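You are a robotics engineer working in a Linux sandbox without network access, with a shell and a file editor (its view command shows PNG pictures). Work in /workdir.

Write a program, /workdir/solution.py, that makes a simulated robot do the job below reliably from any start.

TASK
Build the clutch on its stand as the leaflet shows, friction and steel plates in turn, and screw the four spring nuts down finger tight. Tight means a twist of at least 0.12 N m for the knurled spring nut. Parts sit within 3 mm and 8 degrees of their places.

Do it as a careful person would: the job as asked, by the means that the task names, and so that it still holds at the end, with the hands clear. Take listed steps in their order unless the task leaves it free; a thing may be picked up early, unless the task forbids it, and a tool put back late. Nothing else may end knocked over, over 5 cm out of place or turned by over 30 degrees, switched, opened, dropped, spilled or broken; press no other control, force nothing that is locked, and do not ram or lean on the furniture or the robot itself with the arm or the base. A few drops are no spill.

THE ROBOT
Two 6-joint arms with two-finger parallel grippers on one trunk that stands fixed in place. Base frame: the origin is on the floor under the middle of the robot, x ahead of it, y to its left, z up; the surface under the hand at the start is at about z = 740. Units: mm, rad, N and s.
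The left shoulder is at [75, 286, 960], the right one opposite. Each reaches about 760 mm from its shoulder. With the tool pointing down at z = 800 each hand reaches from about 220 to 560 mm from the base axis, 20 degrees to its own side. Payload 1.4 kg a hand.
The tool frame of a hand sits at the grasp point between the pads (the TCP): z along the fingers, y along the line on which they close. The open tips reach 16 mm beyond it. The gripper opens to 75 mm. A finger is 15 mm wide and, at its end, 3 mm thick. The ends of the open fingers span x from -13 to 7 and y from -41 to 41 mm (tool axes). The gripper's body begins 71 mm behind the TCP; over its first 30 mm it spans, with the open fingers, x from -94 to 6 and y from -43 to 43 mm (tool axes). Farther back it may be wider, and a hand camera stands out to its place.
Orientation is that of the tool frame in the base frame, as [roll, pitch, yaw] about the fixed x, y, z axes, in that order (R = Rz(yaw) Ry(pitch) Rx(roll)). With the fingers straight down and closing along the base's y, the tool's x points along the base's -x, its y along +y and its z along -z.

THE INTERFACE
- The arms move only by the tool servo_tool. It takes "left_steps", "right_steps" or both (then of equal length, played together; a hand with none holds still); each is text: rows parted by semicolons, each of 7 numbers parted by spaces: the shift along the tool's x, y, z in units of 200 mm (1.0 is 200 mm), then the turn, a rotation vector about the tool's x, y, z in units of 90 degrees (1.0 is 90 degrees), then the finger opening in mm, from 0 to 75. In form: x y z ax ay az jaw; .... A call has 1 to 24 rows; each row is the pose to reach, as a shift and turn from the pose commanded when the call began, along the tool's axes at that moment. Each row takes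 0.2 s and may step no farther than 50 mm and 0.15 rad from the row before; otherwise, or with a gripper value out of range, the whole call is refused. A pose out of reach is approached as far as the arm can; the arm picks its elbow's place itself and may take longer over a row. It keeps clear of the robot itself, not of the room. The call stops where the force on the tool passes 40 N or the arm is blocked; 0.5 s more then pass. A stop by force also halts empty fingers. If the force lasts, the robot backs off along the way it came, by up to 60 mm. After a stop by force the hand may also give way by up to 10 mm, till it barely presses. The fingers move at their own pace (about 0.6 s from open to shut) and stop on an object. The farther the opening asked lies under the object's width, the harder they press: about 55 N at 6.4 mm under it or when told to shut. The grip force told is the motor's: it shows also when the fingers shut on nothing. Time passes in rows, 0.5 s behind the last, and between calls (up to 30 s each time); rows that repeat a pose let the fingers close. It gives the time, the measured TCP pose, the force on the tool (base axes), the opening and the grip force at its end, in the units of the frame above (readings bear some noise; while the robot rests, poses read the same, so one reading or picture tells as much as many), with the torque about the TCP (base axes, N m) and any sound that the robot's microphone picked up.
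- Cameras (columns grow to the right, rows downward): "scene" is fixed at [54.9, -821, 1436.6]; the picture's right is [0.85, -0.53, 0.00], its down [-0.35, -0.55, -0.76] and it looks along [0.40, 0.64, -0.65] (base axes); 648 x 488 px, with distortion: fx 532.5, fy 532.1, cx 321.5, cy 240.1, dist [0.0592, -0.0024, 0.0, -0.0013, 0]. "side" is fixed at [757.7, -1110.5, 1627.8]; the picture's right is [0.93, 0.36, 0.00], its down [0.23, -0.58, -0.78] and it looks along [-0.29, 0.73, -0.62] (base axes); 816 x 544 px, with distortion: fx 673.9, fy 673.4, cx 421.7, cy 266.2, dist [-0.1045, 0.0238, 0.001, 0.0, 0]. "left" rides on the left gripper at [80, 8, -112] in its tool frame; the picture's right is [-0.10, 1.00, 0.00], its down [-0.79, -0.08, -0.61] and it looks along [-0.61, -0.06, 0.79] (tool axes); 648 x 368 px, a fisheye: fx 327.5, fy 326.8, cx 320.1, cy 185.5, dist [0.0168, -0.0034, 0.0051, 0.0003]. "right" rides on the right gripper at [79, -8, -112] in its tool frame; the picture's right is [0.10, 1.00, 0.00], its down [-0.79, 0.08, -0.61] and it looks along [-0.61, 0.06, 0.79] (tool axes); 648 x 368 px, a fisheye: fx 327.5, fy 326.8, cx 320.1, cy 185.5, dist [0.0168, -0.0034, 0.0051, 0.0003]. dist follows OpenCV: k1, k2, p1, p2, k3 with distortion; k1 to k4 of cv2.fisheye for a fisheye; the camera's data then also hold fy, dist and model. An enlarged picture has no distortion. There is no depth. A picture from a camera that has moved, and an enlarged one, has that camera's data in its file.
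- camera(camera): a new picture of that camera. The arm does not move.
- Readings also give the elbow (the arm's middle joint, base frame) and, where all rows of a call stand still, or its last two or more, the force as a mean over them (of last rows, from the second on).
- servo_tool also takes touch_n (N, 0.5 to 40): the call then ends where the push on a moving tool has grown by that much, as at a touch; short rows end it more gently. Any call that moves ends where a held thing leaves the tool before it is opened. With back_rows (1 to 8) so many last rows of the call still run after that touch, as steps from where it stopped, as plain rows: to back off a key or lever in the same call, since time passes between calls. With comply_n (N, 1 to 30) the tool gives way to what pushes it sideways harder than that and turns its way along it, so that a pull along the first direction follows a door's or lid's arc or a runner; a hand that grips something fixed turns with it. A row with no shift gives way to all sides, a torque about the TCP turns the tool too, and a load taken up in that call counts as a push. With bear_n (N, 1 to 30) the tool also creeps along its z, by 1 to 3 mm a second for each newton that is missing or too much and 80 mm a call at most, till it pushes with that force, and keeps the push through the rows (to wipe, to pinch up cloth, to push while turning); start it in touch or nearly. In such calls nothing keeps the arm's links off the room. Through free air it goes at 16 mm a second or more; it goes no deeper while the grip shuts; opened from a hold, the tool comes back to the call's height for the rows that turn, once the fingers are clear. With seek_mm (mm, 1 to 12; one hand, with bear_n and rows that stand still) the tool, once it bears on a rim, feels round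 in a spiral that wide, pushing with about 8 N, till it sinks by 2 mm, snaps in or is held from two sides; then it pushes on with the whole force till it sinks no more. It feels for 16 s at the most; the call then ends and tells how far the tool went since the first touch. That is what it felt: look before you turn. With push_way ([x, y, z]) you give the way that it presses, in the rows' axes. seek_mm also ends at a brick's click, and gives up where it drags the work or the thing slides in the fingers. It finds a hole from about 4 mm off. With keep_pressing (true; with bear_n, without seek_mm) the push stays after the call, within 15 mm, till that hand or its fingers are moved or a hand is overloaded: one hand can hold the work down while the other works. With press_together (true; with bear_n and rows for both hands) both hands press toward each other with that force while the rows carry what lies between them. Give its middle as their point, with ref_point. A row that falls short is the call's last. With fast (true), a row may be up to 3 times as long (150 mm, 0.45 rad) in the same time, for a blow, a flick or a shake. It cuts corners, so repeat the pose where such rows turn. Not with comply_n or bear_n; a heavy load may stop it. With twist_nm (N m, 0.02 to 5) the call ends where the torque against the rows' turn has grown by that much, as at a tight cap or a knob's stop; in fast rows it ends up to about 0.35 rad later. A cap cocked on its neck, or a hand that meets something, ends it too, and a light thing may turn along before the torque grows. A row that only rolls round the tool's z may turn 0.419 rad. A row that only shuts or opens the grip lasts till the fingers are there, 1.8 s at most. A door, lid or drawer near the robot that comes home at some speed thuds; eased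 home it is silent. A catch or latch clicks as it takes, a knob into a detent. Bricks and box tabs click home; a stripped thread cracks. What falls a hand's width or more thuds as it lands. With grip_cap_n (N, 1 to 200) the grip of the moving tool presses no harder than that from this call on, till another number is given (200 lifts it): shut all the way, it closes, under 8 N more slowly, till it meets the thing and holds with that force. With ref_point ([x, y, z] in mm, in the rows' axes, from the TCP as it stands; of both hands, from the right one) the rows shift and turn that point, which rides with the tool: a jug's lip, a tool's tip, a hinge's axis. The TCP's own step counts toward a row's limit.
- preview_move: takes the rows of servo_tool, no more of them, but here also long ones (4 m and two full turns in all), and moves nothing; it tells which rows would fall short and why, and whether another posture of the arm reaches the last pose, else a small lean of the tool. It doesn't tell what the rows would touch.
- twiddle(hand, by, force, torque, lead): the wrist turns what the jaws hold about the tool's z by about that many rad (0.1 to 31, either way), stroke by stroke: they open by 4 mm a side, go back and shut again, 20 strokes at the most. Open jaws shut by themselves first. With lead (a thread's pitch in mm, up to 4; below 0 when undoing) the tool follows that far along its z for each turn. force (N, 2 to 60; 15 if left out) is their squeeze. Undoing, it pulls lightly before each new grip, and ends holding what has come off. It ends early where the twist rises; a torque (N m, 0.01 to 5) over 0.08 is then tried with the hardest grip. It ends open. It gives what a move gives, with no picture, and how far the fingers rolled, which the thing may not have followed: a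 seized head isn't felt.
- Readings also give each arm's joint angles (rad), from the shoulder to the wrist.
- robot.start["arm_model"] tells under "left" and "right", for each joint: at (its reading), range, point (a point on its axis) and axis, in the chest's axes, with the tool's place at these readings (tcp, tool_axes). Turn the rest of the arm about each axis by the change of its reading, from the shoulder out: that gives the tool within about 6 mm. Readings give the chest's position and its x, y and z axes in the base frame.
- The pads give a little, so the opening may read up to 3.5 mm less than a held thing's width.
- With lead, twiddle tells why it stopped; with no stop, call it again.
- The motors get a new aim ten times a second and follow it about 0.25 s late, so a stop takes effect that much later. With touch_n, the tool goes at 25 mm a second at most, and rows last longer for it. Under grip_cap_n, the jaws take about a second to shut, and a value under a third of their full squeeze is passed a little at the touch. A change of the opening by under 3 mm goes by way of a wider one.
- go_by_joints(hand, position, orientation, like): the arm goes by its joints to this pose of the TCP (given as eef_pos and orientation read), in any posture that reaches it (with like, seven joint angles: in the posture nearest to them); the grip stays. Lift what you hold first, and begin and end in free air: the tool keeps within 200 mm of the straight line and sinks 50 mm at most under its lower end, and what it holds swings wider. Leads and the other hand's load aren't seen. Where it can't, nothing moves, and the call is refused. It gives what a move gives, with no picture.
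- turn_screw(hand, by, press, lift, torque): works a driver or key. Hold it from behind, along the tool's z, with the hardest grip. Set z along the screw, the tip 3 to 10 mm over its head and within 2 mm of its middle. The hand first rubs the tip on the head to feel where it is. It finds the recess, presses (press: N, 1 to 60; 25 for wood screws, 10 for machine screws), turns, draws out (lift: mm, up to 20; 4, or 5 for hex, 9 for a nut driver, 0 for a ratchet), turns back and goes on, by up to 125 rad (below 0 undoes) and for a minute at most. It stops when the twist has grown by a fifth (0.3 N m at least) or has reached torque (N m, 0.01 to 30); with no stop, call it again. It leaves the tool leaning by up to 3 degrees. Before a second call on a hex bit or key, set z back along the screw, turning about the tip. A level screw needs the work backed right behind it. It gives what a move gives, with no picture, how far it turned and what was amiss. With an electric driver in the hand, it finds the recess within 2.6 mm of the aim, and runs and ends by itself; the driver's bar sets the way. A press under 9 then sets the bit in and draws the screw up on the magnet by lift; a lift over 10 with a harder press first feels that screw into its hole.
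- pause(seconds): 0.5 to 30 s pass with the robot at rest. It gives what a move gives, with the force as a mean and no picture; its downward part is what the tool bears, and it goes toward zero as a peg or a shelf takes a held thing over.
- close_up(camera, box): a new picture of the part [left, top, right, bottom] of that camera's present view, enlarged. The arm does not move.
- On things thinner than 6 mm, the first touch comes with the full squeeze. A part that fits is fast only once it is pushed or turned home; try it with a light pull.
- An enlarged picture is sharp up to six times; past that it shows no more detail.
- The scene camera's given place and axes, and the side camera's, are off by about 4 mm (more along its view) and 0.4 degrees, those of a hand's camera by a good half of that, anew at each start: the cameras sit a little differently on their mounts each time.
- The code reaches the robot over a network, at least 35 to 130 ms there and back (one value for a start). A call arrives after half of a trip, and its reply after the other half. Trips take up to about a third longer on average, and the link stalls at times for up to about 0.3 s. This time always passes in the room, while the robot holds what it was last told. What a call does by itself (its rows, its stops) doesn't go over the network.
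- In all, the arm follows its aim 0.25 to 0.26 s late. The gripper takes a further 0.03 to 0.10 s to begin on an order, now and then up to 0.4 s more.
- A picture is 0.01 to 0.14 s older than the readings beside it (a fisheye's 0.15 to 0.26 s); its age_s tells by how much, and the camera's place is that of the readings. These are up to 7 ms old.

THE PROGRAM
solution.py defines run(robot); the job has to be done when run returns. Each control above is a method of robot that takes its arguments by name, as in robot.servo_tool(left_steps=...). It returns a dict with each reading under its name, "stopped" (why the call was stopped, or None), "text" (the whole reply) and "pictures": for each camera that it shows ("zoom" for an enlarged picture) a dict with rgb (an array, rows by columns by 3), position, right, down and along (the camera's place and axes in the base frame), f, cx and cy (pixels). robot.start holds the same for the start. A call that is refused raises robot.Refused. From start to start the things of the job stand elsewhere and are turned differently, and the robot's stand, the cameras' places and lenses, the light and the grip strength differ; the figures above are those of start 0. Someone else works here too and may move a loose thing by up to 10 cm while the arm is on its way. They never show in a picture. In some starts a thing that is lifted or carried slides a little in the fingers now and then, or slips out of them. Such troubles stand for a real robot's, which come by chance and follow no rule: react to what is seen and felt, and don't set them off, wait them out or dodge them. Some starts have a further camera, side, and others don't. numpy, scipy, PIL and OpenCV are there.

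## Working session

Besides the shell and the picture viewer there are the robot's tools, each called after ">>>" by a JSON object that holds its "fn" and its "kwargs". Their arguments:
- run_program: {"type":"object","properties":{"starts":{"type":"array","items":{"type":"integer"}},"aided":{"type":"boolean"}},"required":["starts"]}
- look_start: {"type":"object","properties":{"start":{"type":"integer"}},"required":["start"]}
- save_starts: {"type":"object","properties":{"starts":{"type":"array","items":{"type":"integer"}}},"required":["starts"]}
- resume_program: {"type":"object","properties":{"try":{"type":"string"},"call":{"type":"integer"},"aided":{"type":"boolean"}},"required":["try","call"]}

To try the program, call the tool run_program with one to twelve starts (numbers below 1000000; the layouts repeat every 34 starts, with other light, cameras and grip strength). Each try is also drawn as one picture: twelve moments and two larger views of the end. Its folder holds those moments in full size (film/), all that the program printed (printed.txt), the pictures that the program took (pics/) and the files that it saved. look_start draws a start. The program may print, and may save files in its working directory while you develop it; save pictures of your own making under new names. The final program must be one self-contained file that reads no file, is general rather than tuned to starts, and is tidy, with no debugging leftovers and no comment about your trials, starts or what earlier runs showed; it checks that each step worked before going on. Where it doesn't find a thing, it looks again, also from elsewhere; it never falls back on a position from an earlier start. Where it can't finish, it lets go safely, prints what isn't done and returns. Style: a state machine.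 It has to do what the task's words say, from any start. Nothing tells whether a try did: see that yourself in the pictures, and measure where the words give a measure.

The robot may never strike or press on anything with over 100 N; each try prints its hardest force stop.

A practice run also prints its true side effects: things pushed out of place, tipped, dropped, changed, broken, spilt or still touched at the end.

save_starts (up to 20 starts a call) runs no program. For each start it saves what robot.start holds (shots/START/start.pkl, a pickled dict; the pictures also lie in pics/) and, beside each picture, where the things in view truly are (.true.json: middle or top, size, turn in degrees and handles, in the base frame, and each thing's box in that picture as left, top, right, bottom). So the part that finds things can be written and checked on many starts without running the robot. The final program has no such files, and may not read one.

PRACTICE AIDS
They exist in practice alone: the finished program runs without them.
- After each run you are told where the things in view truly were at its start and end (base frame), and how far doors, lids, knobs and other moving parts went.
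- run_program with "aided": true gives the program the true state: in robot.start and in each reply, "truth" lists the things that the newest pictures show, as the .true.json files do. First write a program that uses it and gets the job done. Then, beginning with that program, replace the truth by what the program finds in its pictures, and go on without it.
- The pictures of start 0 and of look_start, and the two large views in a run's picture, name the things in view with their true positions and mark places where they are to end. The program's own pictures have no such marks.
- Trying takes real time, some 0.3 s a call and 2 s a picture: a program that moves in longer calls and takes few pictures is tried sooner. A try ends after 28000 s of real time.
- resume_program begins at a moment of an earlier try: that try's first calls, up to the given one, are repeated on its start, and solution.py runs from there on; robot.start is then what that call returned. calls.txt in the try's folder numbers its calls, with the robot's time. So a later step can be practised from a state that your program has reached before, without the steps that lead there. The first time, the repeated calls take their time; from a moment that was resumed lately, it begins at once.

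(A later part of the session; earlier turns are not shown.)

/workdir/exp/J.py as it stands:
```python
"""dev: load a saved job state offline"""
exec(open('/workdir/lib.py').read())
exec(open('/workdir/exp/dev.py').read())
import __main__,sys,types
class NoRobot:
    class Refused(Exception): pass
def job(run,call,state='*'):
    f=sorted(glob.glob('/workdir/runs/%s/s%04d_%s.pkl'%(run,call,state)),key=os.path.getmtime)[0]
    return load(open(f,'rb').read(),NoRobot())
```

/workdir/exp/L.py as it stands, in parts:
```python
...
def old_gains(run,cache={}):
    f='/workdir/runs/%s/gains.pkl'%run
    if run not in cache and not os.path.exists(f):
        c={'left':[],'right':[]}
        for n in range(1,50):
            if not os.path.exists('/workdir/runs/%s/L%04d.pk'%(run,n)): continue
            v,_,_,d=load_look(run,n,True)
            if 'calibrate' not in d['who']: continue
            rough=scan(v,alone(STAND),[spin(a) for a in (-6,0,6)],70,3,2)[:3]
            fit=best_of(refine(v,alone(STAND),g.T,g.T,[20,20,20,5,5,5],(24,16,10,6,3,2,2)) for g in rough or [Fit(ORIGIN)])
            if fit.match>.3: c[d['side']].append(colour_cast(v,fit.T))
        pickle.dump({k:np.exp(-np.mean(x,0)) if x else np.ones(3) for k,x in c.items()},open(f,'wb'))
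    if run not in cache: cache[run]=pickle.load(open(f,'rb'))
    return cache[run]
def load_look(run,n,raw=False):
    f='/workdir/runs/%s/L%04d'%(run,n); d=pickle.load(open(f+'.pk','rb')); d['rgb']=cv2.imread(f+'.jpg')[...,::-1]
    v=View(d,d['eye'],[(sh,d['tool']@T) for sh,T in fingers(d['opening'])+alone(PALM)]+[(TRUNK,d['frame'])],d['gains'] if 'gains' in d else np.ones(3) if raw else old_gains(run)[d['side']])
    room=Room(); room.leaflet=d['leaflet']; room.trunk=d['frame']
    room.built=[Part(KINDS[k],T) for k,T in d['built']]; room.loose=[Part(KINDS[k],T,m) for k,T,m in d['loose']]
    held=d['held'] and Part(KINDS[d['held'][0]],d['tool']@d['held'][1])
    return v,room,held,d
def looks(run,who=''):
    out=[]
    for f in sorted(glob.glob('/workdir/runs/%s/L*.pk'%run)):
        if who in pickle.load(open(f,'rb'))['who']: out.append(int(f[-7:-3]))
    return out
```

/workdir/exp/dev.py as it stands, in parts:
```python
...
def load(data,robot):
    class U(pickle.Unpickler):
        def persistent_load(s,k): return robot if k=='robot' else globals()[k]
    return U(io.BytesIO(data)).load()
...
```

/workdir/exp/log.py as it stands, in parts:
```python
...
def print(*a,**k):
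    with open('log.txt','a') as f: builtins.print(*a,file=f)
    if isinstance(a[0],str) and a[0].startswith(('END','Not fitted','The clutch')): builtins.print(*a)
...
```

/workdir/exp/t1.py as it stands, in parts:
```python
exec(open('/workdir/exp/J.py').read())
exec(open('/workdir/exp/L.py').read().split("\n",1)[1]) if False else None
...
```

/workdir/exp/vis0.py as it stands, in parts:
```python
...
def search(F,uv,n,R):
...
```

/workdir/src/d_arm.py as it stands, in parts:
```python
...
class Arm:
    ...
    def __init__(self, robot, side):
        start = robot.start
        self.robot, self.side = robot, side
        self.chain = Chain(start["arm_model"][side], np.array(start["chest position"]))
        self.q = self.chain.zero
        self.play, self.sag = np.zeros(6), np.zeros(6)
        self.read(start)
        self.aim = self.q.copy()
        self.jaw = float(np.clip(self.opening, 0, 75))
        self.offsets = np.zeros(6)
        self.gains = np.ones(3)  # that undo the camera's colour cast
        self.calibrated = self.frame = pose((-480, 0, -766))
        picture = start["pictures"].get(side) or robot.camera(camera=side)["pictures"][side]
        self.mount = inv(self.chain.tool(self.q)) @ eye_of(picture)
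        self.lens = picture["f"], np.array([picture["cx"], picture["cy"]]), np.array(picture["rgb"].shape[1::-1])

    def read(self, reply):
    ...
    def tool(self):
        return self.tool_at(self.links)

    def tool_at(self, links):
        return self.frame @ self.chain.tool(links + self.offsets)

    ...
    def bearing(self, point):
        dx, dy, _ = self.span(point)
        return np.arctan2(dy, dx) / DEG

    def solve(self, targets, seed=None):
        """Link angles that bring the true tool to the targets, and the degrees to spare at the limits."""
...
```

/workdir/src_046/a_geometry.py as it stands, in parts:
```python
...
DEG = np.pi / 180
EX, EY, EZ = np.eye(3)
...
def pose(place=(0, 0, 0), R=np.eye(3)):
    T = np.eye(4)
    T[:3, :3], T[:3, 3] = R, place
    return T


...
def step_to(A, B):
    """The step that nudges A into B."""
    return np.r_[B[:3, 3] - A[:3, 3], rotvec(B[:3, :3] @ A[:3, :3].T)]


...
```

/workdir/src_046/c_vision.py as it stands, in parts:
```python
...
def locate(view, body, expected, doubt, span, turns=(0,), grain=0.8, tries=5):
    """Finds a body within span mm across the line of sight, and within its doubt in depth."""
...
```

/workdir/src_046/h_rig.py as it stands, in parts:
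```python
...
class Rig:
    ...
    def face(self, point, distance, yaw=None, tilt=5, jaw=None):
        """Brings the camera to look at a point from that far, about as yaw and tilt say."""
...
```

View /workdir/runs/046_start103/film.png

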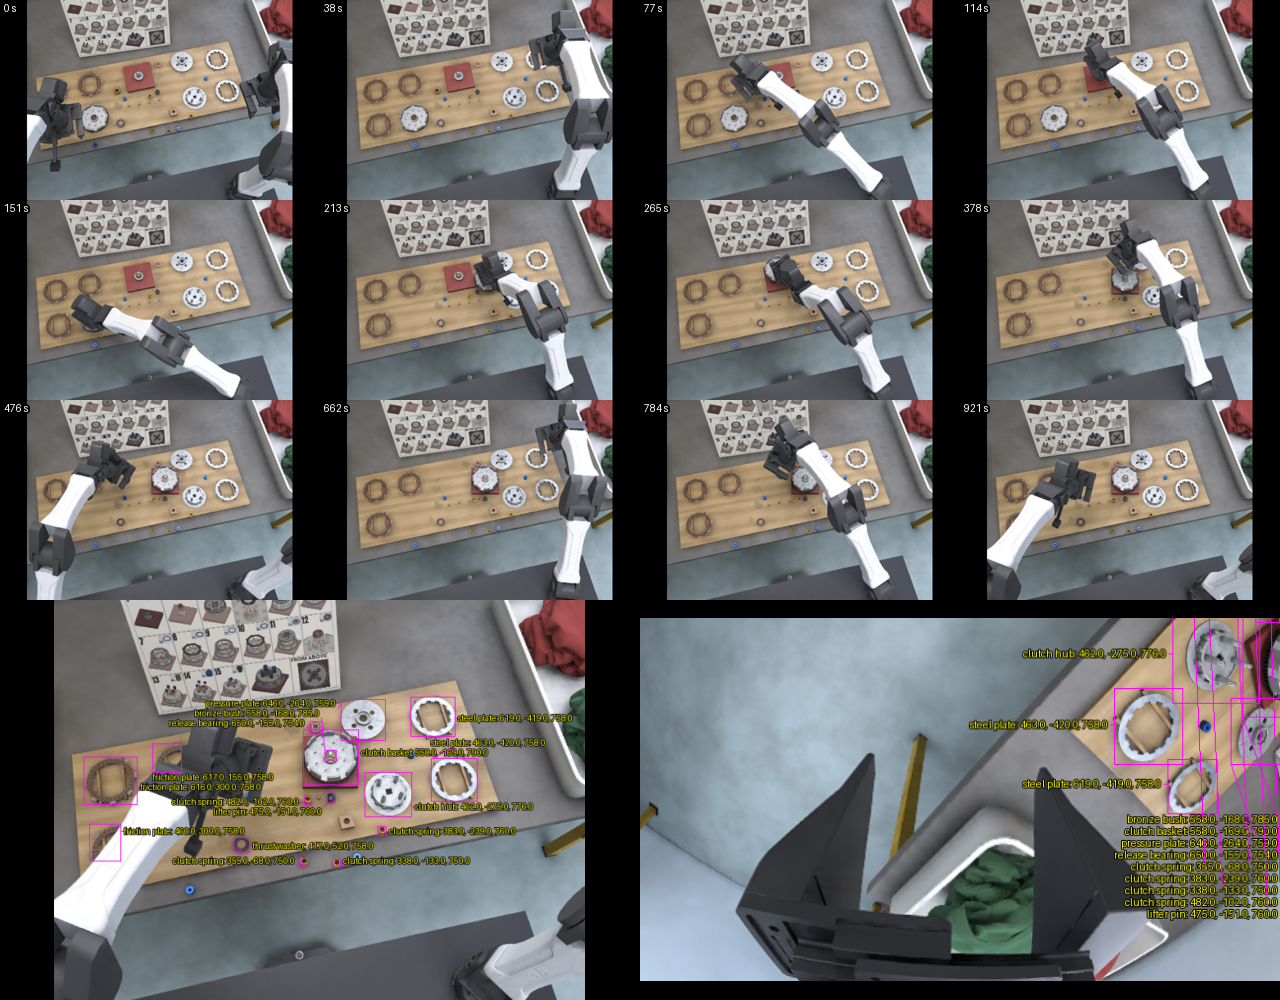

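```bash
cd /workdir && cat > /tmp/k.py <<'E'
exec(open('/workdir/exp/J.py').read())
def looks(run): return [int(f[-7:-3]) for f in sorted(glob.glob('/workdir/runs/%s/L*.pk'%run))]
for run in sys.argv[1:]:
    js=sorted(glob.glob('/workdir/runs/%s/pics/*zoom.json'%run),key=lambda f:int(os.path.basename(f).split('_')[0])); L=looks(run)
    first=job(run,0); fs=sorted(glob.glob('/workdir/runs/%s/s*_CHOOSE.pkl'%run)); j=load(open(fs[0],'rb').read(),NoRobot()); n0=int(os.path.basename(fs[0])[1:5])
    log=open('/workdir/runs/%s/log.txt'%run).read(); out=[]; all_=[]
    for f,n in zip(js,L):
        if n<=n0: continue
        d=pickle.load(open('/workdir/runs/%s/L%04d.pk'%(run,n),'rb')); c=json.load(open(f))
        arm=getattr(j,d['side']); nominal=getattr(first,d['side']).mount
        q=arm.chain.solve((inv(d['frame'])@d['tool'])[None],None)[0][0]-arm.offsets
        e=np.array(c['position'])-(arm.chain.tool(q)@nominal)[:3,3]; all_.append(norm(e))
        if norm(e)>2.2:
            m=re.search(r'L%d (\S+) m=(\S+) n=\d+ (\[.*?\])'%n,log)
            out.append('   %d %s elbow %.0f %s'%(n,e.round(1),q[2]/DEG,m and re.sub(' +',' ',' '.join(m.groups()))))
    print(run,len(js),len(L),np.percentile(all_,[50,90,99])); print('\n'.join(out[:12]))
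E
python3 /tmp/k.py 046_start103 046_start109 046_start108 046_start100; sed -n 72,80p runs/046_start103/calls.txt
```

```text
046_start103 142 142 [1.2 1.6 2.4]
   79 [-2.3  0.1 -0.8] elbow 46 look<advance 0.31 [-7.1 1. -4.8 0.2 0.7 -0.2]
   284 [-1.2 -1.2 -1.7] elbow 43 glance<survey 0.27 [ 0.9 -11.7 1.1 -0.1 -0.3 0. ]
   341 [-1.1 -1.3 -1.5] elbow 55 glance<survey 0.47 [-16.5 -12.8 -0.1 0.2 0.2 -0. ]
046_start109 234 234 [0.8 1.3 2.1]
   84 [ 1.  -2.7 -0.1] elbow 54 look<advance 0.40 [ 1.6 6.3 -0.3 0.5 0.1 0.1]
   102 [-0.3 -1.1 -2. ] elbow 57 see_site<fit 0.49 [ 1.4 2.7 3.8 1. -0.2 0. ]
046_start108 309 309 [0.7 1.4 2. ]

046_start100 269 269 [0.7 1.6 2. ]
   276 [1.  2.4 0. ] elbow 36 look<advance 0.23 [ 2.8 3.9 3.5 -0.3 -0.4 -0.5]
72 120.1 s servo_tool
73 120.2 s close_up
74 121.5 s servo_tool
75 124.3 s servo_tool
76 125.9 s servo_tool
77 126.1 s close_up
78 132.2 s servo_tool
79 132.3 s close_up
80 136.4 s servo_tool
```

```bash
cd /workdir && cat > /tmp/k.py <<'E'
exec(open('/workdir/exp/J.py').read())
np.set_printoptions(precision=2,suppress=True)
for run,n,L in (('046_start103',75,77),('043_start35',538,540),('043_start35',637,639),('043_start35',467,469),('046_start109',None,None)):
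    if n is None:
        n=int(os.path.basename(sorted(glob.glob('/workdir/runs/%s/s*_CHECK.pkl'%run))[0])[1:5]); L=n+2
    j=job(run,n,'CHECK'); arm=j.arm; part=j.placed
    print(run,n,'q',arm.q/DEG,'aim',arm.aim/DEG,'jaw',arm.jaw)
    def send(aims,jaws=None,**o):
        rows=arm.rows(list(zip(aims,[75]*len(aims))),False)
        for q,_ in rows: print('    ',q/DEG,arm.tool_at(q)[:3,3])
    arm.send=send
    d,t=(200,10) if part.kind.large else (160,25)
    j.face(part.middle,d,arm.bearing(part.middle),t,75)
    d=pickle.load(open('/workdir/runs/%s/L%04d.pk'%(run,L),'rb'))
    print('  at look',(arm.chain.solve((inv(d['frame'])@d['tool'])[None],None)[0][0]-arm.offsets)/DEG,d['opening'])
    js=sorted(glob.glob('/workdir/runs/%s/pics/*zoom.json'%run),key=lambda f:int(os.path.basename(f).split('_')[0])); LL=[int(f[-7:-3]) for f in sorted(glob.glob('/workdir/runs/%s/L*.pk'%run))]
    c=json.load(open(js[LL.index(L)])); nominal=job(run,0).right.mount
    q=arm.chain.solve((inv(d['frame'])@d['tool'])[None],None)[0][0]-arm.offsets
    print('  e',np.array(c['position'])-(arm.chain.tool(q)@nominal)[:3,3],c['age_s'])
E
python3 /tmp/k.py; grep -n "def eye_of" -A6 src/*.py; sed -n 1,30p src/c_vision.py
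```

```text
046_start103 75 q [25.18 47.64 75.68 13.58 91.64  5.1 ] aim [25.16 47.52 75.46 13.75 91.61  4.96] jaw 29.0
     [25.16 53.36 63.52 24.28 90.39  3.27] [-3.33  4.15 63.51]
     [25.16 59.19 51.58 34.82 89.16  1.58] [-2.51  7.05 60.75]
     [25.16 65.02 39.64 45.35 87.93 -0.11] [-6.77  7.51 58.43]
     [25.16 65.02 39.64 45.35 87.93 -0.11] [-6.77  7.51 58.43]
     [25.16 65.02 39.64 45.35 87.93 -0.11] [-6.77  7.51 58.43]
  at look [25.18 63.03 42.31 43.54 88.4   0.24] 75.0
  e [-0.45 -0.66  0.46] 0.199
043_start35 538 q [22.79 46.33 71.06 19.04 80.96 -8.22] aim [22.81 45.58 72.1  18.79 81.07 -8.28] jaw 33.0
     [23.75 50.24 61.49 29.24 83.71 -5.16] [-5.58  1.85 97.62]
     [24.69 54.89 50.89 39.69 86.36 -2.03] [-9.63  4.4  99.58]
     [25.63 59.54 40.28 50.14 89.    1.09] [-17.76   4.88 102.3 ]
     [25.63 59.54 40.28 50.14 89.    1.09] [-17.76   4.88 102.3 ]
     [25.63 59.54 40.28 50.14 89.    1.09] [-17.76   4.88 102.3 ]
  at look [25.15 59.02 39.95 49.21 88.26  0.51] 75.0
  e [-2.97 -0.39 -3.63] 0.25
043_start35 637 q [26.74 44.24 74.47 17.87 86.46 -1.7 ] aim [26.7  43.75 75.07 17.88 86.53 -1.71] jaw 19.6
     [26.72 42.48 71.47 22.19 86.49 -1.7 ] [-22.91  19.98 122.59]
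     [26.74 41.22 67.88 26.49 86.46 -1.7 ] [-22.18  20.64 148.79]
     [26.74 41.22 67.88 26.49 86.46 -1.7 ] [-22.18  20.64 148.79]
     [27.2  46.67 57.69 36.02 87.28 -0.82] [-22.78  23.58 143.1 ]
     [27.67 52.12 47.49 45.56 88.1   0.05] [-27.06  24.57 137.41]
     [28.14 57.57 37.3  55.1  88.93  0.93] [-34.99  23.52 131.81]
     [28.14 57.57 37.3  55.1  88.93  0.93] [-34.99  23.52 131.81]
     [27.98 60.33 37.33 51.78 88.7   0.72] [-25.59  27.35 109.18]
     [27.81 63.09 37.36 48.46 88.47  0.52] [-17.16  30.59  86.22]
     [27.81 63.09 37.36 48.46 88.47  0.52] [-17.16  30.59  86.22]
     [27.81 63.09 37.36 48.46 88.47  0.52] [-17.16  30.59  86.22]
  at look [27.71 60.89 38.18 49.85 88.24  0.49] 74.8
  e [-1.91  0.12 -2.76] 0.234
043_start35 467 q [ 27.77  48.05  67.62  24.56 104.79  23.12] aim [ 27.54  48.2   66.57  24.9  104.58  23.07] jaw 40.0
     [ 27.77  46.13  64.01  29.08 104.79  23.12] [ -7.38   0.66 125.16]
     [ 27.77  46.13  64.01  29.08 104.79  23.12] [ -7.38   0.66 125.16]
     [ 27.09  45.84  64.65  30.12 100.66  17.44] [-14.62  -1.69 120.57]
     [26.41 45.56 65.28 31.16 96.53 11.76] [-21.75  -3.95 116.63]
     [25.74 45.27 65.92 32.2  92.4   6.07] [-28.72  -6.05 113.28]
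     [25.06 44.98 66.55 33.24 88.27  0.39] [-35.51  -7.93 110.52]
     [25.06 44.98 66.55 33.24 88.27  0.39] [-35.51  -7.93 110.52]
     [25.06 44.98 66.55 33.24 88.27  0.39] [-35.51  -7.93 110.52]
  at look [25.53 45.56 66.31 32.81 89.1   1.05] 75.0
  e [-0.18 -2.11  0.14] 0.228
046_start109 78 q [13.98 53.33 63.41 34.74 87.79 -0.74] aim [14.01 53.15 63.2  35.25 87.94 -0.7 ] jaw 29.0
     [14.67 57.91 55.06 41.06 89.05  1.12] [-2.    4.62 61.17]
     [15.34 62.66 46.93 46.86 90.16  2.94] [-0.33  9.93 54.26]
     [15.34 62.66 46.93 46.86 90.16  2.94] [-0.33  9.93 54.26]
     [15.34 62.66 46.93 46.86 90.16  2.94] [-0.33  9.93 54.26]
  at look [14.99 61.98 47.02 46.38 89.96  2.65] 74.9
  e [-0.47  0.71 -0.28] 0.211
src/c_vision.py:7:def eye_of(picture):
src/c_vision.py-8-    axes = np.array([picture["right"], picture["down"], picture["along"]], float).T
src/c_vision.py-9-    return pose(picture["position"], rot(rotvec(axes)))
src/c_vision.py-10-
src/c_vision.py-11-
src/c_vision.py-12-class View:
src/c_vision.py-13-    """An undistorted picture and the pose of its camera.


# ---------------------------------------------------------------------------
# Vision: fitting shapes to the edges in a picture.
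# ---------------------------------------------------------------------------

def eye_of(picture):
    axes = np.array([picture["right"], picture["down"], picture["along"]], float).T
    return pose(picture["position"], rot(rotvec(axes)))


class View:
    """An undistorted picture and the pose of its camera.

    Solids may stand in the way: the hand, blockers that are roughly known, and neighbours
    that are known exactly.
    """

    def __init__(self, picture, eye, hand, gains):
        self.eye, self.hand, self.blockers, self.neighbours = eye, hand, [], []
        self.f, self.centre = picture["f"], np.array([picture["cx"], picture["cy"]])
        self.rgb = cv2.GaussianBlur((picture["rgb"] * gains).astype(np.float32), (0, 0), 0.8)
        self.develop()

    def develop(self):
        self.tone = 8 * np.sqrt(self.rgb + 6)
        self.size = np.array(self.rgb.shape[1::-1])
        self.maps, self.traces = {}, []

    def shrunk(self, factor):
```

```bash
cd /workdir && sed -n 95,190p src/c_vision.py; cat > /tmp/k.py <<'E'
exec(open('/workdir/exp/L.py').read())
for n in (97,132):
    v,room,held,d=load_look('046_start103',n)
    v.blockers.append((held.kind.shape,held.T)); P=25*EZ
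    body=[(s,pose(-P)@T) for s,T in room.assembly]
    for g in ((0,0,0),(-17,-9,0),(-12,-9,0),(-20,0,0),(-10,0,0)):
        t=time.time(); f=locate(v,body,pose(P+g),[20,20,5,1,1,3],40 if g==(0,0,0) else 15,grain=0.8,tries=3); print(n,g,'%.2f'%f.match,f.count,step_to(pose(P),f.T)/[1,1,1,DEG,DEG,DEG],'%.1f s'%(time.time()-t))
E
python3 /tmp/k.py
```

```text
        along = unit(self.project(ahead) - pixels)
        return points, pixels, np.c_[along[:, 1], -along[:, 0]]

    def nearest_edges(self, pixels, normals, reach):
        """Along each normal: the offset of the likeliest edge, and its strength."""
        span = int(np.ceil(reach)) + 2
        steps = np.arange(-span, span + 1)
        line = pixels[:, None] + steps[:, None] * normals[:, None]
        aside = 1.5 * normals[:, None, ::-1] * (1, -1)
        profile = sum(self.sample(self.tone, line + k * aside) for k in (-1, 0, 1)) / 3
        slope = norm(profile[:, 2:] - profile[:, :-2], axis=2)
        a, b, c = slope[:, :-2], slope[:, 1:-1], slope[:, 2:]
        strength = b / (b + 12) * ((b >= a) & (b >= c) & (b > 2.5))
        best = (strength * np.exp(-1.5 * (steps[2:-2] / reach) ** 2)).argmax(1)
        a, b, c, strength = (m[np.arange(len(best)), best] for m in (a, b, c, strength))
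        return steps[2:-2][best] + 0.5 * (a - c) / np.minimum(a - 2 * b + c, -1e-6) * (strength > 0), strength

    def edge_maps(self, shrink):
        """For eight directions, how strong an edge runs near each pixel of the shrunken picture."""
        if shrink not in self.maps:
            small = cv2.resize(self.tone, None, fx=1 / shrink, fy=1 / shrink, interpolation=cv2.INTER_AREA)
            gx, gy = cv2.Sobel(small, -1, 1, 0) / 4, cv2.Sobel(small, -1, 0, 1) / 4
            maps = np.array([norm(np.cos(a) * gx + np.sin(a) * gy, axis=2) for a in np.arange(8) * np.pi / 8])
            maps = np.maximum(maps - 0.7 * np.roll(maps, 4, 0) - 1, 0)
            self.maps[shrink] = np.array([cv2.GaussianBlur(m / (m + 12), (0, 0), 0.9) for m in maps], np.float32)
        return self.maps[shrink]


class Fit:
    """A pose found in a picture; match tells how well the shape's edges are borne out."""

    def __init__(self, T, match=0.0, count=0):
        self.T, self.match, self.count = T, match, count


def refine(view, body, T, expected, doubt, reaches):
    """Draws the body's edges onto the picture's edges. doubt: mm along and degrees about x, y, z."""
    prior = np.diag(1 / (np.array(doubt, float) * [1, 1, 1, DEG, DEG, DEG]) ** 2)
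    for reach in reaches:
        points, pixels, normals = view.outline(body, T)
        if len(points) < 12:
            return Fit(T)
        offset, strength = view.nearest_edges(pixels, normals, reach)
        local, goal = carry(inv(T), points), pixels + offset[:, None] * normals
        for width in np.maximum(0.7, reach * np.array([0.7, 0.5, 0.4, 0.3])):
            points = carry(T, local)
            pixels = view.project(points)
            depth = (points - view.eye[:3, 3]) @ view.eye[:3, 2]
            pull = np.c_[view.f * normals, -(normals * (pixels - view.centre)).sum(1)] @ view.eye[:3, :3].T
            pull /= depth[:, None]
            error, J = ((pixels - goal) * normals).sum(1), np.c_[pull, np.cross(points - T[:3, 3], pull)]
            weight = strength / (1 + (error / width) ** 2) ** 2 * min(1, 150 / len(error)) / width ** 2
            slope = J.T @ (weight * error) + prior @ step_to(expected, T)
            T = nudged(T, -np.linalg.solve(J.T @ (J * weight[:, None]) + prior, slope))
    return Fit(T, float(np.mean(strength * np.exp(-0.5 * error ** 2))), len(error))


def scan(view, body, guesses, span, grain, peaks=1):
    """Slides each guess over the picture by up to span mm, in steps of grain mm; best first."""
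    scale = view.scale(guesses[0][:3, 3])
    shrink = max(1.0, round(2 * grain * scale) / 2)
    reach = int(np.ceil(span * scale / shrink))
    maps = np.pad(view.edge_maps(shrink), ((0, 0), (reach + 1,) * 2, (reach + 1,) * 2))
    windows = np.lib.stride_tricks.sliding_window_view(maps, (2 * reach + 1,) * 2, (1, 2))
    results = []
    for T in guesses:
        _, pixels, normals = view.outline(body, T)
        if len(pixels) < 12:
            continue
        some = slice(None, None, len(pixels) // 400 + 1)
        u, v = np.round((pixels[some] + 0.5) / shrink + 0.5).astype(int).T
        direction = np.round(np.arctan2(normals[some, 1], normals[some, 0]) * 8 / np.pi).astype(int) % 8
        score = windows[direction, v, u].mean(0)
        for _ in range(peaks):
            row, column = np.unravel_index(score.argmax(), score.shape)
            middle = view.project(T[:3, 3]) + shrink * np.array([column - reach, row - reach])
            place = view.eye[:3, 3] + view.rays(middle)[0] * view.f / view.scale(T[:3, 3])
            results.append(Fit(pose(place, T[:3, :3]), score.max(), len(pixels)))
            score[max(row - 2, 0):row + 3, max(column - 2, 0):column + 3] = 0
    return sorted(results, key=lambda fit: -fit.match)


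def best_of(fits):
    return max(fits, key=lambda fit: fit.match)


def locate(view, body, expected, doubt, span, turns=(0,), grain=0.8, tries=5):
    """Finds a body within span mm across the line of sight, and within its doubt in depth."""
    sight = unit(expected[:3, 3] - view.eye[:3, 3])
    depths = np.arange(-(doubt[2] // 1.5), doubt[2] // 1.5 + 1) * 2.5
    guesses = [pose(sight * depth) @ expected @ spin(turn) for depth in depths for turn in turns]
    starts = [fit.T for fit in scan(view, body, guesses, span, grain, 2)[:tries]] or [expected]
    fit = best_of(refine(view, body, T, pose(expected[:3, 3], T[:3, :3]), doubt, (7, 4, 2.5)) for T in starts)
    return refine(view, body, fit.T, expected @ spin(yaw_of(inv(expected) @ fit.T)), doubt, (3, 2, 2))
97 (0, 0, 0) 0.23 549 [ -3.54 -10.94  -8.08  -0.1   -0.4   -1.74] 0.1 s
97 (-17, -9, 0) 0.45 520 [-19.98  -8.68   2.42   0.71   0.05  -0.3 ] 0.1 s
97 (-12, -9, 0) 0.45 520 [-19.97  -8.68   2.42   0.71   0.05  -0.3 ] 0.1 s
97 (-20, 0, 0) 0.45 520 [-19.98  -8.68   2.42   0.71   0.05  -0.3 ] 0.1 s
97 (-10, 0, 0) 0.45 521 [-19.88  -8.71   2.36   0.73   0.05  -0.35] 0.1 s
132 (0, 0, 0) 0.22 561 [ -2.74 -13.49  -3.07  -0.15   0.4   -2.  ] 0.1 s
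132 (-17, -9, 0) 0.40 535 [-15.6   -8.59   3.57   1.11  -0.04  -0.9 ] 0.1 s
132 (-12, -9, 0) 0.40 531 [-16.57  -8.07   4.23   0.91  -0.12  -0.11] 0.1 s
132 (-20, 0, 0) 0.40 531 [-16.75  -7.96   4.35   0.94  -0.1   -0.09] 0.1 s
132 (-10, 0, 0) 0.40 535 [-15.6   -8.59   3.57   1.11  -0.04  -0.91] 0.1 s
```

```bash
cd /workdir && ls && wc -l src/*.py && cat src/d_arm.py
```

```text
base.py
build.py
exp
lg
lib.py
mock.py
pics
rs
runs
sh.py
sheet.py
shots
solution.py
src
src_039
src_040
src_043
src_046
src_v1
st
start0
sub.py
tr.py
v
   150 src/a_geometry.py
   239 src/b_shapes.py
   188 src/c_vision.py
   237 src/d_arm.py
   227 src/e_room.py
   365 src/f_finding.py
   316 src/g_plan.py
   157 src/h_rig.py
   266 src/i_hand.py
   349 src/j_job.py
  2494 total


# ---------------------------------------------------------------------------
# One arm: soft joints with friction, read at the motors, and a camera on the hand.
# ---------------------------------------------------------------------------

class Trouble(Exception):
    """A step did not work out."""


class Unreachable(Trouble):
    """The arm can't get to a pose, and has not tried."""


class Arm:
    FRICTION = np.array([0.33, 0.9, 0.8, 0.7, 0.45, 0.4]) * DEG  # how far each joint trails its aim
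    QUIVER = np.array([0.35, 0.9, -0.75, 0.6, 0.45, 0.4]) * DEG  # a wobble that frees the joints of it
    BACKLASH = np.array([0.14, 0, 0, 0, 0, 0.08]) * DEG          # how far each link trails its motor
    SWING = 2, 2, 1.7, 1.4, 1.1, 0.7, 0
    WIDE = 140, 0, 507, 367

    def __init__(self, robot, side):
        start = robot.start
        self.robot, self.side = robot, side
        self.chain = Chain(start["arm_model"][side], np.array(start["chest position"]))
        self.q = self.chain.zero
        self.play, self.sag = np.zeros(6), np.zeros(6)
        self.read(start)
        self.aim = self.q.copy()
        self.jaw = float(np.clip(self.opening, 0, 75))
        self.offsets = np.zeros(6)
        self.gains = np.ones(3)  # that undo the camera's colour cast
        self.calibrated = self.frame = pose((-480, 0, -766))
        picture = start["pictures"].get(side) or robot.camera(camera=side)["pictures"][side]
        self.mount = inv(self.chain.tool(self.q)) @ eye_of(picture)
        self.lens = picture["f"], np.array([picture["cx"], picture["cy"]]), np.array(picture["rgb"].shape[1::-1])

    def read(self, reply):
        R = Rotation.from_euler("xyz", reply[self.side + "_orientation"]).as_matrix()
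        rough = np.array(reply[self.side + "_joint angles"])[Chain.JOINTS]
        q, reached = self.chain.solve(pose(reply[self.side + "_eef_pos"], R)[None], rough)
        q = q[0] if reached[0] and np.abs(q[0] - rough).max() < DEG else rough
        self.play = np.clip(self.play - (q - self.q), -self.BACKLASH, self.BACKLASH)
        self.q = q
        self.opening = reply[self.side + "_opening"]
        self.squeeze = reply[self.side + "_gripper_force"]
        self.force = np.array(reply[self.side + "_ft_force"])
        self.torque = np.array(reply[self.side + "_ft_torque"])

    @property
    def links(self):
        return self.q + self.play

    @property
    def tool(self):
        return self.tool_at(self.links)

    def tool_at(self, links):
        return self.frame @ self.chain.tool(links + self.offsets)

    def span(self, point):
        """The level vector from the arm's base to the point."""
        return (point - carry(self.frame, self.chain.points[0])) * (1, 1, 0)

    def bearing(self, point):
        dx, dy, _ = self.span(point)
        return np.arctan2(dy, dx) / DEG

    def solve(self, targets, seed=None):
        """Link angles that bring the true tool to the targets, and the degrees to spare at the limits."""
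        targets = inv(self.frame) @ np.array(targets).reshape(-1, 4, 4)
        q, reached = self.chain.solve(targets, None if seed is None else seed + self.offsets)
        q -= self.offsets
        elbow = self.chain.frames(q)[1][:, 1:4]
        bend = np.arccos((unit(elbow[:, 1] - elbow[:, 0]) * unit(elbow[:, 2] - elbow[:, 1])).sum(1).clip(-1, 1))
        spare = np.minimum(np.minimum(q - self.chain.low, self.chain.high - q).min(1) / DEG - 3,
                           np.interp(bend / DEG, [12, 24, 54, 100], [-2, 0, 10, 40]))
        return q, np.where(reached, spare, -90)

    def angles_for(self, targets):
        for seed in (self.links, None):
            q, spare = self.solve(targets, seed)
            if spare.min() > -2:
                return q
        raise Unreachable("a pose is out of reach")

    def rows(self, aims, fast):
        """Pairs of a joint aim and an opening, split into steps that one row can make."""
        rows, last, limit = [], self.aim, np.array([47, 0.14, 0.22]) * (3 if fast else 1)
        for aim, jaw in aims:
            count = 1
            while True:
                piece = np.linspace(last, aim, count + 1)
                T = self.chain.tool(piece)
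                step = inv(T[:-1]) @ T[1:]
                sizes = norm(step[:, :3, 3], axis=1), norm(rotvec(step[:, :3, :3]), axis=1), abs(aim - last) / count
                length = max(size.max() / most for size, most in zip(sizes, limit))
                if length <= 1:
                    break
                count = max(count + 1, int(count * length))
            rows += [(q, jaw) for q in piece[1:]]
            last = aim
        return rows

    def send(self, aims, jaws=None, **options):
        """Plays joint aims as rows, passing over a few that fall short. Tells why it stopped, if it did."""
        rows = list(zip(aims, np.broadcast_to(self.jaw if jaws is None else np.clip(jaws, 0, 75), len(aims))))
        shortfalls = 0
        while rows and shortfalls < 7:
            rows = self.rows(rows, options.get("fast"))
            goals, openings = map(np.array, zip(*rows[:24]))
            steps = inv(self.chain.tool(self.aim)) @ self.chain.tool(goals)
            numbers = np.c_[steps[:, :3, 3] / 200, rotvec(steps[:, :3, :3]) / (np.pi / 2), openings]
            text = "; ".join(" ".join("%.6f" % x for x in row) for row in numbers)
            reply = self.robot.servo_tool(**{self.side + "_steps": text}, **options)
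            self.read(reply)
            short = re.search(r"out of reach.*?row (\d+)", reply["text"])
            self.aim, self.jaw = self.q.copy() if reply["stopped"] or short else goals[-1], openings[-1]
            if reply["stopped"]:
                return reply["stopped"]
            rows = rows[int(short[1]) if short else 24:]
            shortfalls += bool(short)
        return "the arm can't get there" if rows else None

    def move(self, aims, jaws=None, **options):
        stopped = self.send(aims, jaws, **options)
        if stopped:
            raise Trouble(stopped)

    def grip(self, jaw, **options):
        self.move([self.aim] * 2, jaw, **options)

    def line(self, target, count):
        """Link angles along the straight line to target."""
        start = self.tool
        return self.angles_for([nudged(start, step_to(start, target) * k / count) for k in range(1, count + 1)])

    def rush(self, path, jaw=None):
        """Goes along the link angles to within a few mm, aiming beyond each by the joints' friction."""
        path = np.array(path)
        ways = np.clip(np.diff(np.vstack([self.links, path]), axis=0) / (0.5 * DEG), -1, 1)
        self.move(np.repeat(path + self.sag + ways * self.FRICTION, [2] * (len(path) - 1) + [3], axis=0), jaw)

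    def quiver(self, path, jaw=None):
        """Goes along the link angles, one to a row, with a wobble that dies away at the end."""
        swing = np.r_[np.full(len(path), self.SWING[0]), self.SWING]
        swing[-2::-2] *= -1
        path = np.vstack([path] + [path[-1]] * len(self.SWING))
        self.move(path + self.sag + swing[:, None] * self.QUIVER, jaw)
        self.play = np.zeros(6)

    def glide(self, target, jaw=None, pace=10):
        """Goes straight toward target, and tells how far from it the tool came to rest."""
        self.quiver(self.line(target, int(np.clip(norm(target[:3, 3] - self.tool[:3, 3]) / pace + 1, 1, 16))), jaw)
        return self.tool[:3, 3] - target[:3, 3]

    def settle(self, target, within=(0.8, 1.0), jaw=None, tries=4, gain=0.6):
        """Comes to within so many mm, level and in height, of a target in free air."""
        goal = self.angles_for([target])[0]
        for _ in range(tries):
            long_way = norm(target[:3, 3] - self.tool[:3, 3]) > 8
            miss = self.glide(target, jaw)
            if norm(miss) > 50:
                raise Trouble("something is in the hand's way")
            self.aim = self.aim - (0.9 if norm(miss) > 5 else 0.25 if long_way else gain) * (goal - self.links)
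            if norm(miss[:2]) < within[0] and abs(miss[2]) < within[1]:
                break
        return miss

    def nodded(self, links, height):
        """The link angles after the shoulder alone has raised the tool by height."""
        reach = norm(self.span(self.tool_at(links)[:3, 3])) - 20
        return links - np.eye(6)[1] * height / reach

    def poised(self, tool, height):
        """The pose from which a dip by height leads to the tool pose."""
        return self.tool_at(self.nodded(self.angles_for([tool])[0], height))

    def dip(self, depth, slack=True):
        """Lowers the tool by the shoulder alone, so that friction holds the other joints where they are."""
        before = self.tool[2, 3]
        first = self.aim + np.eye(6)[1] * self.FRICTION[1] * slack
        self.move(np.linspace(first, self.nodded(first, -depth), 5))
        return before - self.tool[2, 3]

    def sink(self, height):
        """Dips the tool to a height, or till it rests on something. Tells how far above that height it is."""
        self.dip(max(self.tool[2, 3] - height - 1.2, 0))
        if self.tool[2, 3] > height + 1:
            self.dip(min(self.tool[2, 3] - height + 0.5, 4), False)
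        return self.tool[2, 3] - height

    def lower(self, target):
        """Goes straight down to target, stage by stage and with no wobble, as far as nothing holds the tool up."""
        path = self.line(target, int(max(self.tool[2, 3] - target[2, 3], 0) / 6) + 1)
        ways = np.clip((path[-1] - self.links) / (0.5 * DEG), -1, 1)
        for q in path:
            self.move([q + self.sag + ways * self.FRICTION] * 2)
            if self.tool[2, 3] > self.tool_at(q)[2, 3] + 7:
                break

    def ease(self):
        """Takes the shoulder's push off what the tool rests on, without raising the tool."""
        aim = self.aim.copy()
        aim[1] = min(aim[1], self.q[1] + self.sag[1] + self.FRICTION[1] / 2)
        self.move([aim] * 2)

    def arc(self, start, centre, angle, pace):
        """Joint aims that swing the tool from start about the upright line through centre, pace degrees a row."""
        angles = np.linspace(0, angle, max(int(np.ceil(abs(angle) / pace)), 1) + 1)
        path = self.angles_for([turned(start, a, centre) for a in angles])
        return list(path + np.clip(np.gradient(path, axis=0) / (0.4 * DEG), -1, 1) * self.FRICTION)

    def look(self, point=None, radius=None):
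        """An enlarged picture of the ball about point, or of the middle of the camera's view."""
        tool = self.tool
        eye, box = tool @ self.mount, self.WIDE
        if point is not None:
            f, centre, size = self.lens
            local = carry(inv(eye), point)
            middle = centre + f * np.arctan2(norm(local[:2]), local[2]) * unit(local[:2])
            half = np.clip(f * np.arctan(radius / norm(local)), 54, size[1] / 2 - 1)
            middle = np.clip(middle, half, size - 1 - half)
            box = np.r_[middle - half, middle + half]
        picture = self.robot.close_up(camera=self.side, box=[int(x) for x in box])["pictures"]["zoom"]
        hand = [(shape, tool @ T) for shape, T in fingers(self.opening) + alone(PALM)]
        return View(picture, eye, hand + [(TRUNK, self.frame)], self.gains)

    def find_fingers(self):
        """Learns from the open fingers' outline how the camera sits on the hand."""
        view = self.look()
        view.eye, view.hand, body = self.mount, [], fingers(75)
        rough = scan(view, body, [ORIGIN], 7, 0.5)[0]
        fit = refine(view, body, rough.T, ORIGIN, [3, 3, 3, 0.3, 0.3, 0.3], (6, 4, 3, 2, 2))
        if fit.match > 0.4:
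            self.mount = inv(fit.T) @ self.mount
        return fit.match > 0.4
```

```bash
cd /workdir && cat src/h_rig.py
```

```text
# ---------------------------------------------------------------------------
# The two arms in the room: getting about, and learning how the arms sit.
# ---------------------------------------------------------------------------

class Rig:
    """One arm works while the other is parked at its side."""

    SIGHT = np.array([-np.sin(22 * DEG), 0, np.cos(22 * DEG)])  # the camera's clearest way past the fingertips
    PARKING = {"left": hand_pose((250, 420, 1010), 30), "right": hand_pose((200, -560, 1000), -60)}

    def __init__(self, robot):
        self.robot = robot
        self.arms = self.right, self.left = Arm(robot, "right"), Arm(robot, "left")
        self.arm = self.right
        self.room = Room()
        self.room.trunk = self.arm.calibrated
        self.held = self.hold = None  # the part in the hand, and its pose in the tool's frame
        self.sightings = []

    @property
    def builder(self):
        return min(self.arms, key=lambda arm: norm(arm.span(np.zeros(3))))

    def points(self, jaw=None):
        """Points on the hand and on what it holds."""
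        points = hand_points(max(jaw or 0, self.arm.opening))
        return np.vstack([points, carry(self.hold, self.held.kind.skin)]) if self.held else points

    def go(self, goal, jaw=None):
        self.arm.rush(self.room.route(self.arm, goal, self.points(jaw)), jaw)

    def park(self):
        self.arm.frame = self.arm.calibrated
        self.go(self.arm.frame @ self.PARKING[self.arm.side])

    def use(self, arm):
        if arm is not self.arm:
            self.park()
            self.arm = arm

    def first_clear(self, poses, jaw=None, needed=10, point=None):
        """The first of the poses that is in reach and clear of the room; if may be, with the point in sight."""
        room, points, clear = self.room, self.points(jaw), []
        for T in np.array(poses)[self.arm.solve(poses)[1] > 0]:
            if room.space(T, points)[0] > needed and room.from_body(carry(T, points)).min() > room.RESERVE + 4:
                if point is None or room.in_sight((T @ self.arm.mount)[:3, 3], point):
                    return T
                clear.append(T)
        if not clear:
            raise Unreachable("no clear pose is within reach")
        return clear[0]

    def over(self, tool, height, jaw=None, needed=6, point=None):
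        """A clear pose about that high over the tool pose, drawn back for reach or pushed out from the robot's body."""
        back, out = carry(spin(self.arm.bearing(tool[:3, 3])), -EX), self.room.trunk[:3, 0]
        asides = [0 * EX] + [way * far for far in (0.3, 0.6, 1) for way in (height * back, 50 * out)]
        poses = [pose(height * more * EZ + aside) @ tool for more in (1, 1.4, 0.7) for aside in asides]
        return self.first_clear(poses, jaw, needed, point)

    def face(self, point, distance, yaw=None, tilt=5, jaw=None):
        """Brings the camera to look at a point from that far, about as yaw and tilt say."""
        self.arm.frame = self.arm.calibrated
        bearing = self.arm.bearing(point)
        yaw = bearing if yaw is None else yaw
        turns = wrap(bearing - yaw) * np.array([0, 0.3, 0.6, 1, 1, 1, 1, 1]) + [0, 0, 0, 0, -35, 35, -70, 70]
        stances = [(far, turn, more) for far in (1, 1.15, 0.88, 1.35) for turn in turns
                   for more in (0, 10, -10, 20, -20, 30, -30, 40) if -30 < tilt + more < 50]
        stances.sort(key=lambda stance: 6 * abs(stance[0] - 1) + abs(stance[1]) / 45 + abs(stance[2]) / 20)
        poses = [hand_pose(point, yaw + turn, tilt + more) @ pose(-self.arm.mount[:3, 3] - far * distance * self.SIGHT)
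                 for far, turn, more in stances]
        self.go(self.first_clear(poses, jaw, 12, point), jaw)

    def stand_back(self):
        self.face(40 * EZ, 340, jaw=75)

    def home(self, view, body, pivot, doubt, span, grain=0.8, least=0.2):
        """Corrects where the arm is thought to be, by a body in view whose place is known."""
        correction, fit = register(view, body, pivot, doubt, span, grain, least)
        self.arm.frame = correction @ self.arm.frame
        return fit.match > least

    def follow_stand(self):
        """Moves the frame of the work along with the stand, if the arm has found that far from where it was."""
        moved = self.arm.frame @ inv(self.arm.calibrated)
        if norm(moved[:2, 3]) > 10:
            shift = pose((*moved[:2, 3], 0)) @ spin(yaw_of(moved))
            self.room.trunk = shift @ self.room.trunk
            for arm in self.arms:
                arm.calibrated = shift @ arm.calibrated

    def find_stand(self):
        """Looks over the bench for the stand's red base, and moves the frame of the work to it."""
        for x, y in ((0, 0), (0, -220), (0, 220), (-150, -110), (-150, 110), (140, 0)):
            self.face(np.array([x, y, 0.0]), 380)
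            view = self.arm.look()
            red = view.rgb[..., 0] > 1.55 * view.rgb[..., 1:].max(2) + 5
            _, _, boxes, centres = cv2.connectedComponentsWithStats(red.astype(np.uint8))
            for k in np.argsort(-boxes[1:, 4])[:2] + 1:
                guess = pose(view.at_height(centres[k], 0)[0])
                fit = locate(view, alone(STAND), guess, [30, 30, 12, 6, 6, 20], 30, range(-40, 50, 10), 2.5, 8)
                if fit.match > 0.3 and fit.count > 150:
                    frame = inv(pose(fit.T[:3, 3]) @ spin(wrap(yaw_of(fit.T), 90))) @ self.arm.frame
                    for arm in self.arms:
                        arm.frame = arm.calibrated = self.room.trunk = frame
                    return
        raise Trouble("the stand is not to be seen")

    def calibrate(self):
        """Views the stand from several postures, to learn how far the arm's links lie from their readings."""
        arm, origin = self.arm, np.zeros(3)
        stances = (0, 10, 0), (-35, 20, 10), (35, 20, -10), (0, -10, 0), (-50, 0, -15), (50, 0, 15), (0, 35, 0)
        for yaw, tilt, lean in stances:
            poses = np.array([hand_pose(origin, arm.bearing(origin) + yaw * k, tilt + more, lean * k) @ pose((x, 0, -z))
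                              for more in (0, 10, 20) for k in (1, 0.6) for x, z in ((40, 135), (60, 190))])
            q, spare = arm.solve(poses)
            if spare.max() > 0:
                arm.rush([q[np.argmax(spare > 0)]])
                view = arm.look(10 * EZ, 125 if self.sighted(arm) < 2 else 100)
                rough = scan(view, alone(STAND), [spin(a) for a in (-6, 0, 6)], 70, 3, 2)[:3]
                fit = best_of(refine(view, alone(STAND), guess.T, guess.T, [20, 20, 20, 5, 5, 5],
                                     (24, 16, 10, 6, 3, 2, 2)) for guess in rough or [Fit(ORIGIN)])
                if fit.match > 0.3:
                    self.sightings.append((arm, arm.links, inv(view.eye) @ fit.T, origin, 1))
                    self.adjust()
                    arm.gains = arm.gains / np.exp(colour_cast(view, fit.T) / self.sighted(arm))
        if self.sighted(arm) < 2:
            raise Trouble("the %s camera does not see the stand well" % arm.side)

    def sighted(self, arm):
        return sum(sighting[0] is arm for sighting in self.sightings)

    def adjust(self):
        """Chooses the arms' errors and the stand's place so that all sightings of the bench agree.

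        A sighting is an arm, its link angles, the stand's pose as its camera saw it, the point
        that was looked at, and a weight.
        """
        def frames(x):
            return [inv(pose(x[18:21]) @ spin(x[21])) @ pose(shift) for shift in (x[6:9], x[15:18])]

        def residuals(x):
            errors = [x[:18] / np.tile([1, 1, 1, 4, 4, 4, 3, 3, 3], 2)]
            for arm, frame, offsets in zip(self.arms, frames(x), (x[:6], x[9:15])):
                for hand, links, seen, pivot, weight in self.sightings:
                    if hand is arm:
                        T = frame @ arm.chain.tool(links + offsets * DEG) @ arm.mount @ seen @ pose(pivot)
                        errors.append(weight * step_to(pose(pivot), T) / np.repeat([2, 0.4 * DEG], 3))
            return np.concatenate(errors)

        stand = inv(self.room.trunk)
        first = np.r_[self.right.offsets / DEG, 0, 0, 0, self.left.offsets / DEG, 0, 0, 0, stand[:3, 3], yaw_of(stand)]
        x = least_squares(residuals, first, loss="soft_l1", x_scale=1.0).x
        for arm, frame, offsets in zip(self.arms, frames(x), (x[:6], x[9:15])):
            arm.offsets, arm.frame, arm.calibrated = offsets * DEG, frame, frame
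        self.room.trunk = inv(pose(x[18:21]) @ spin(x[21]))
```

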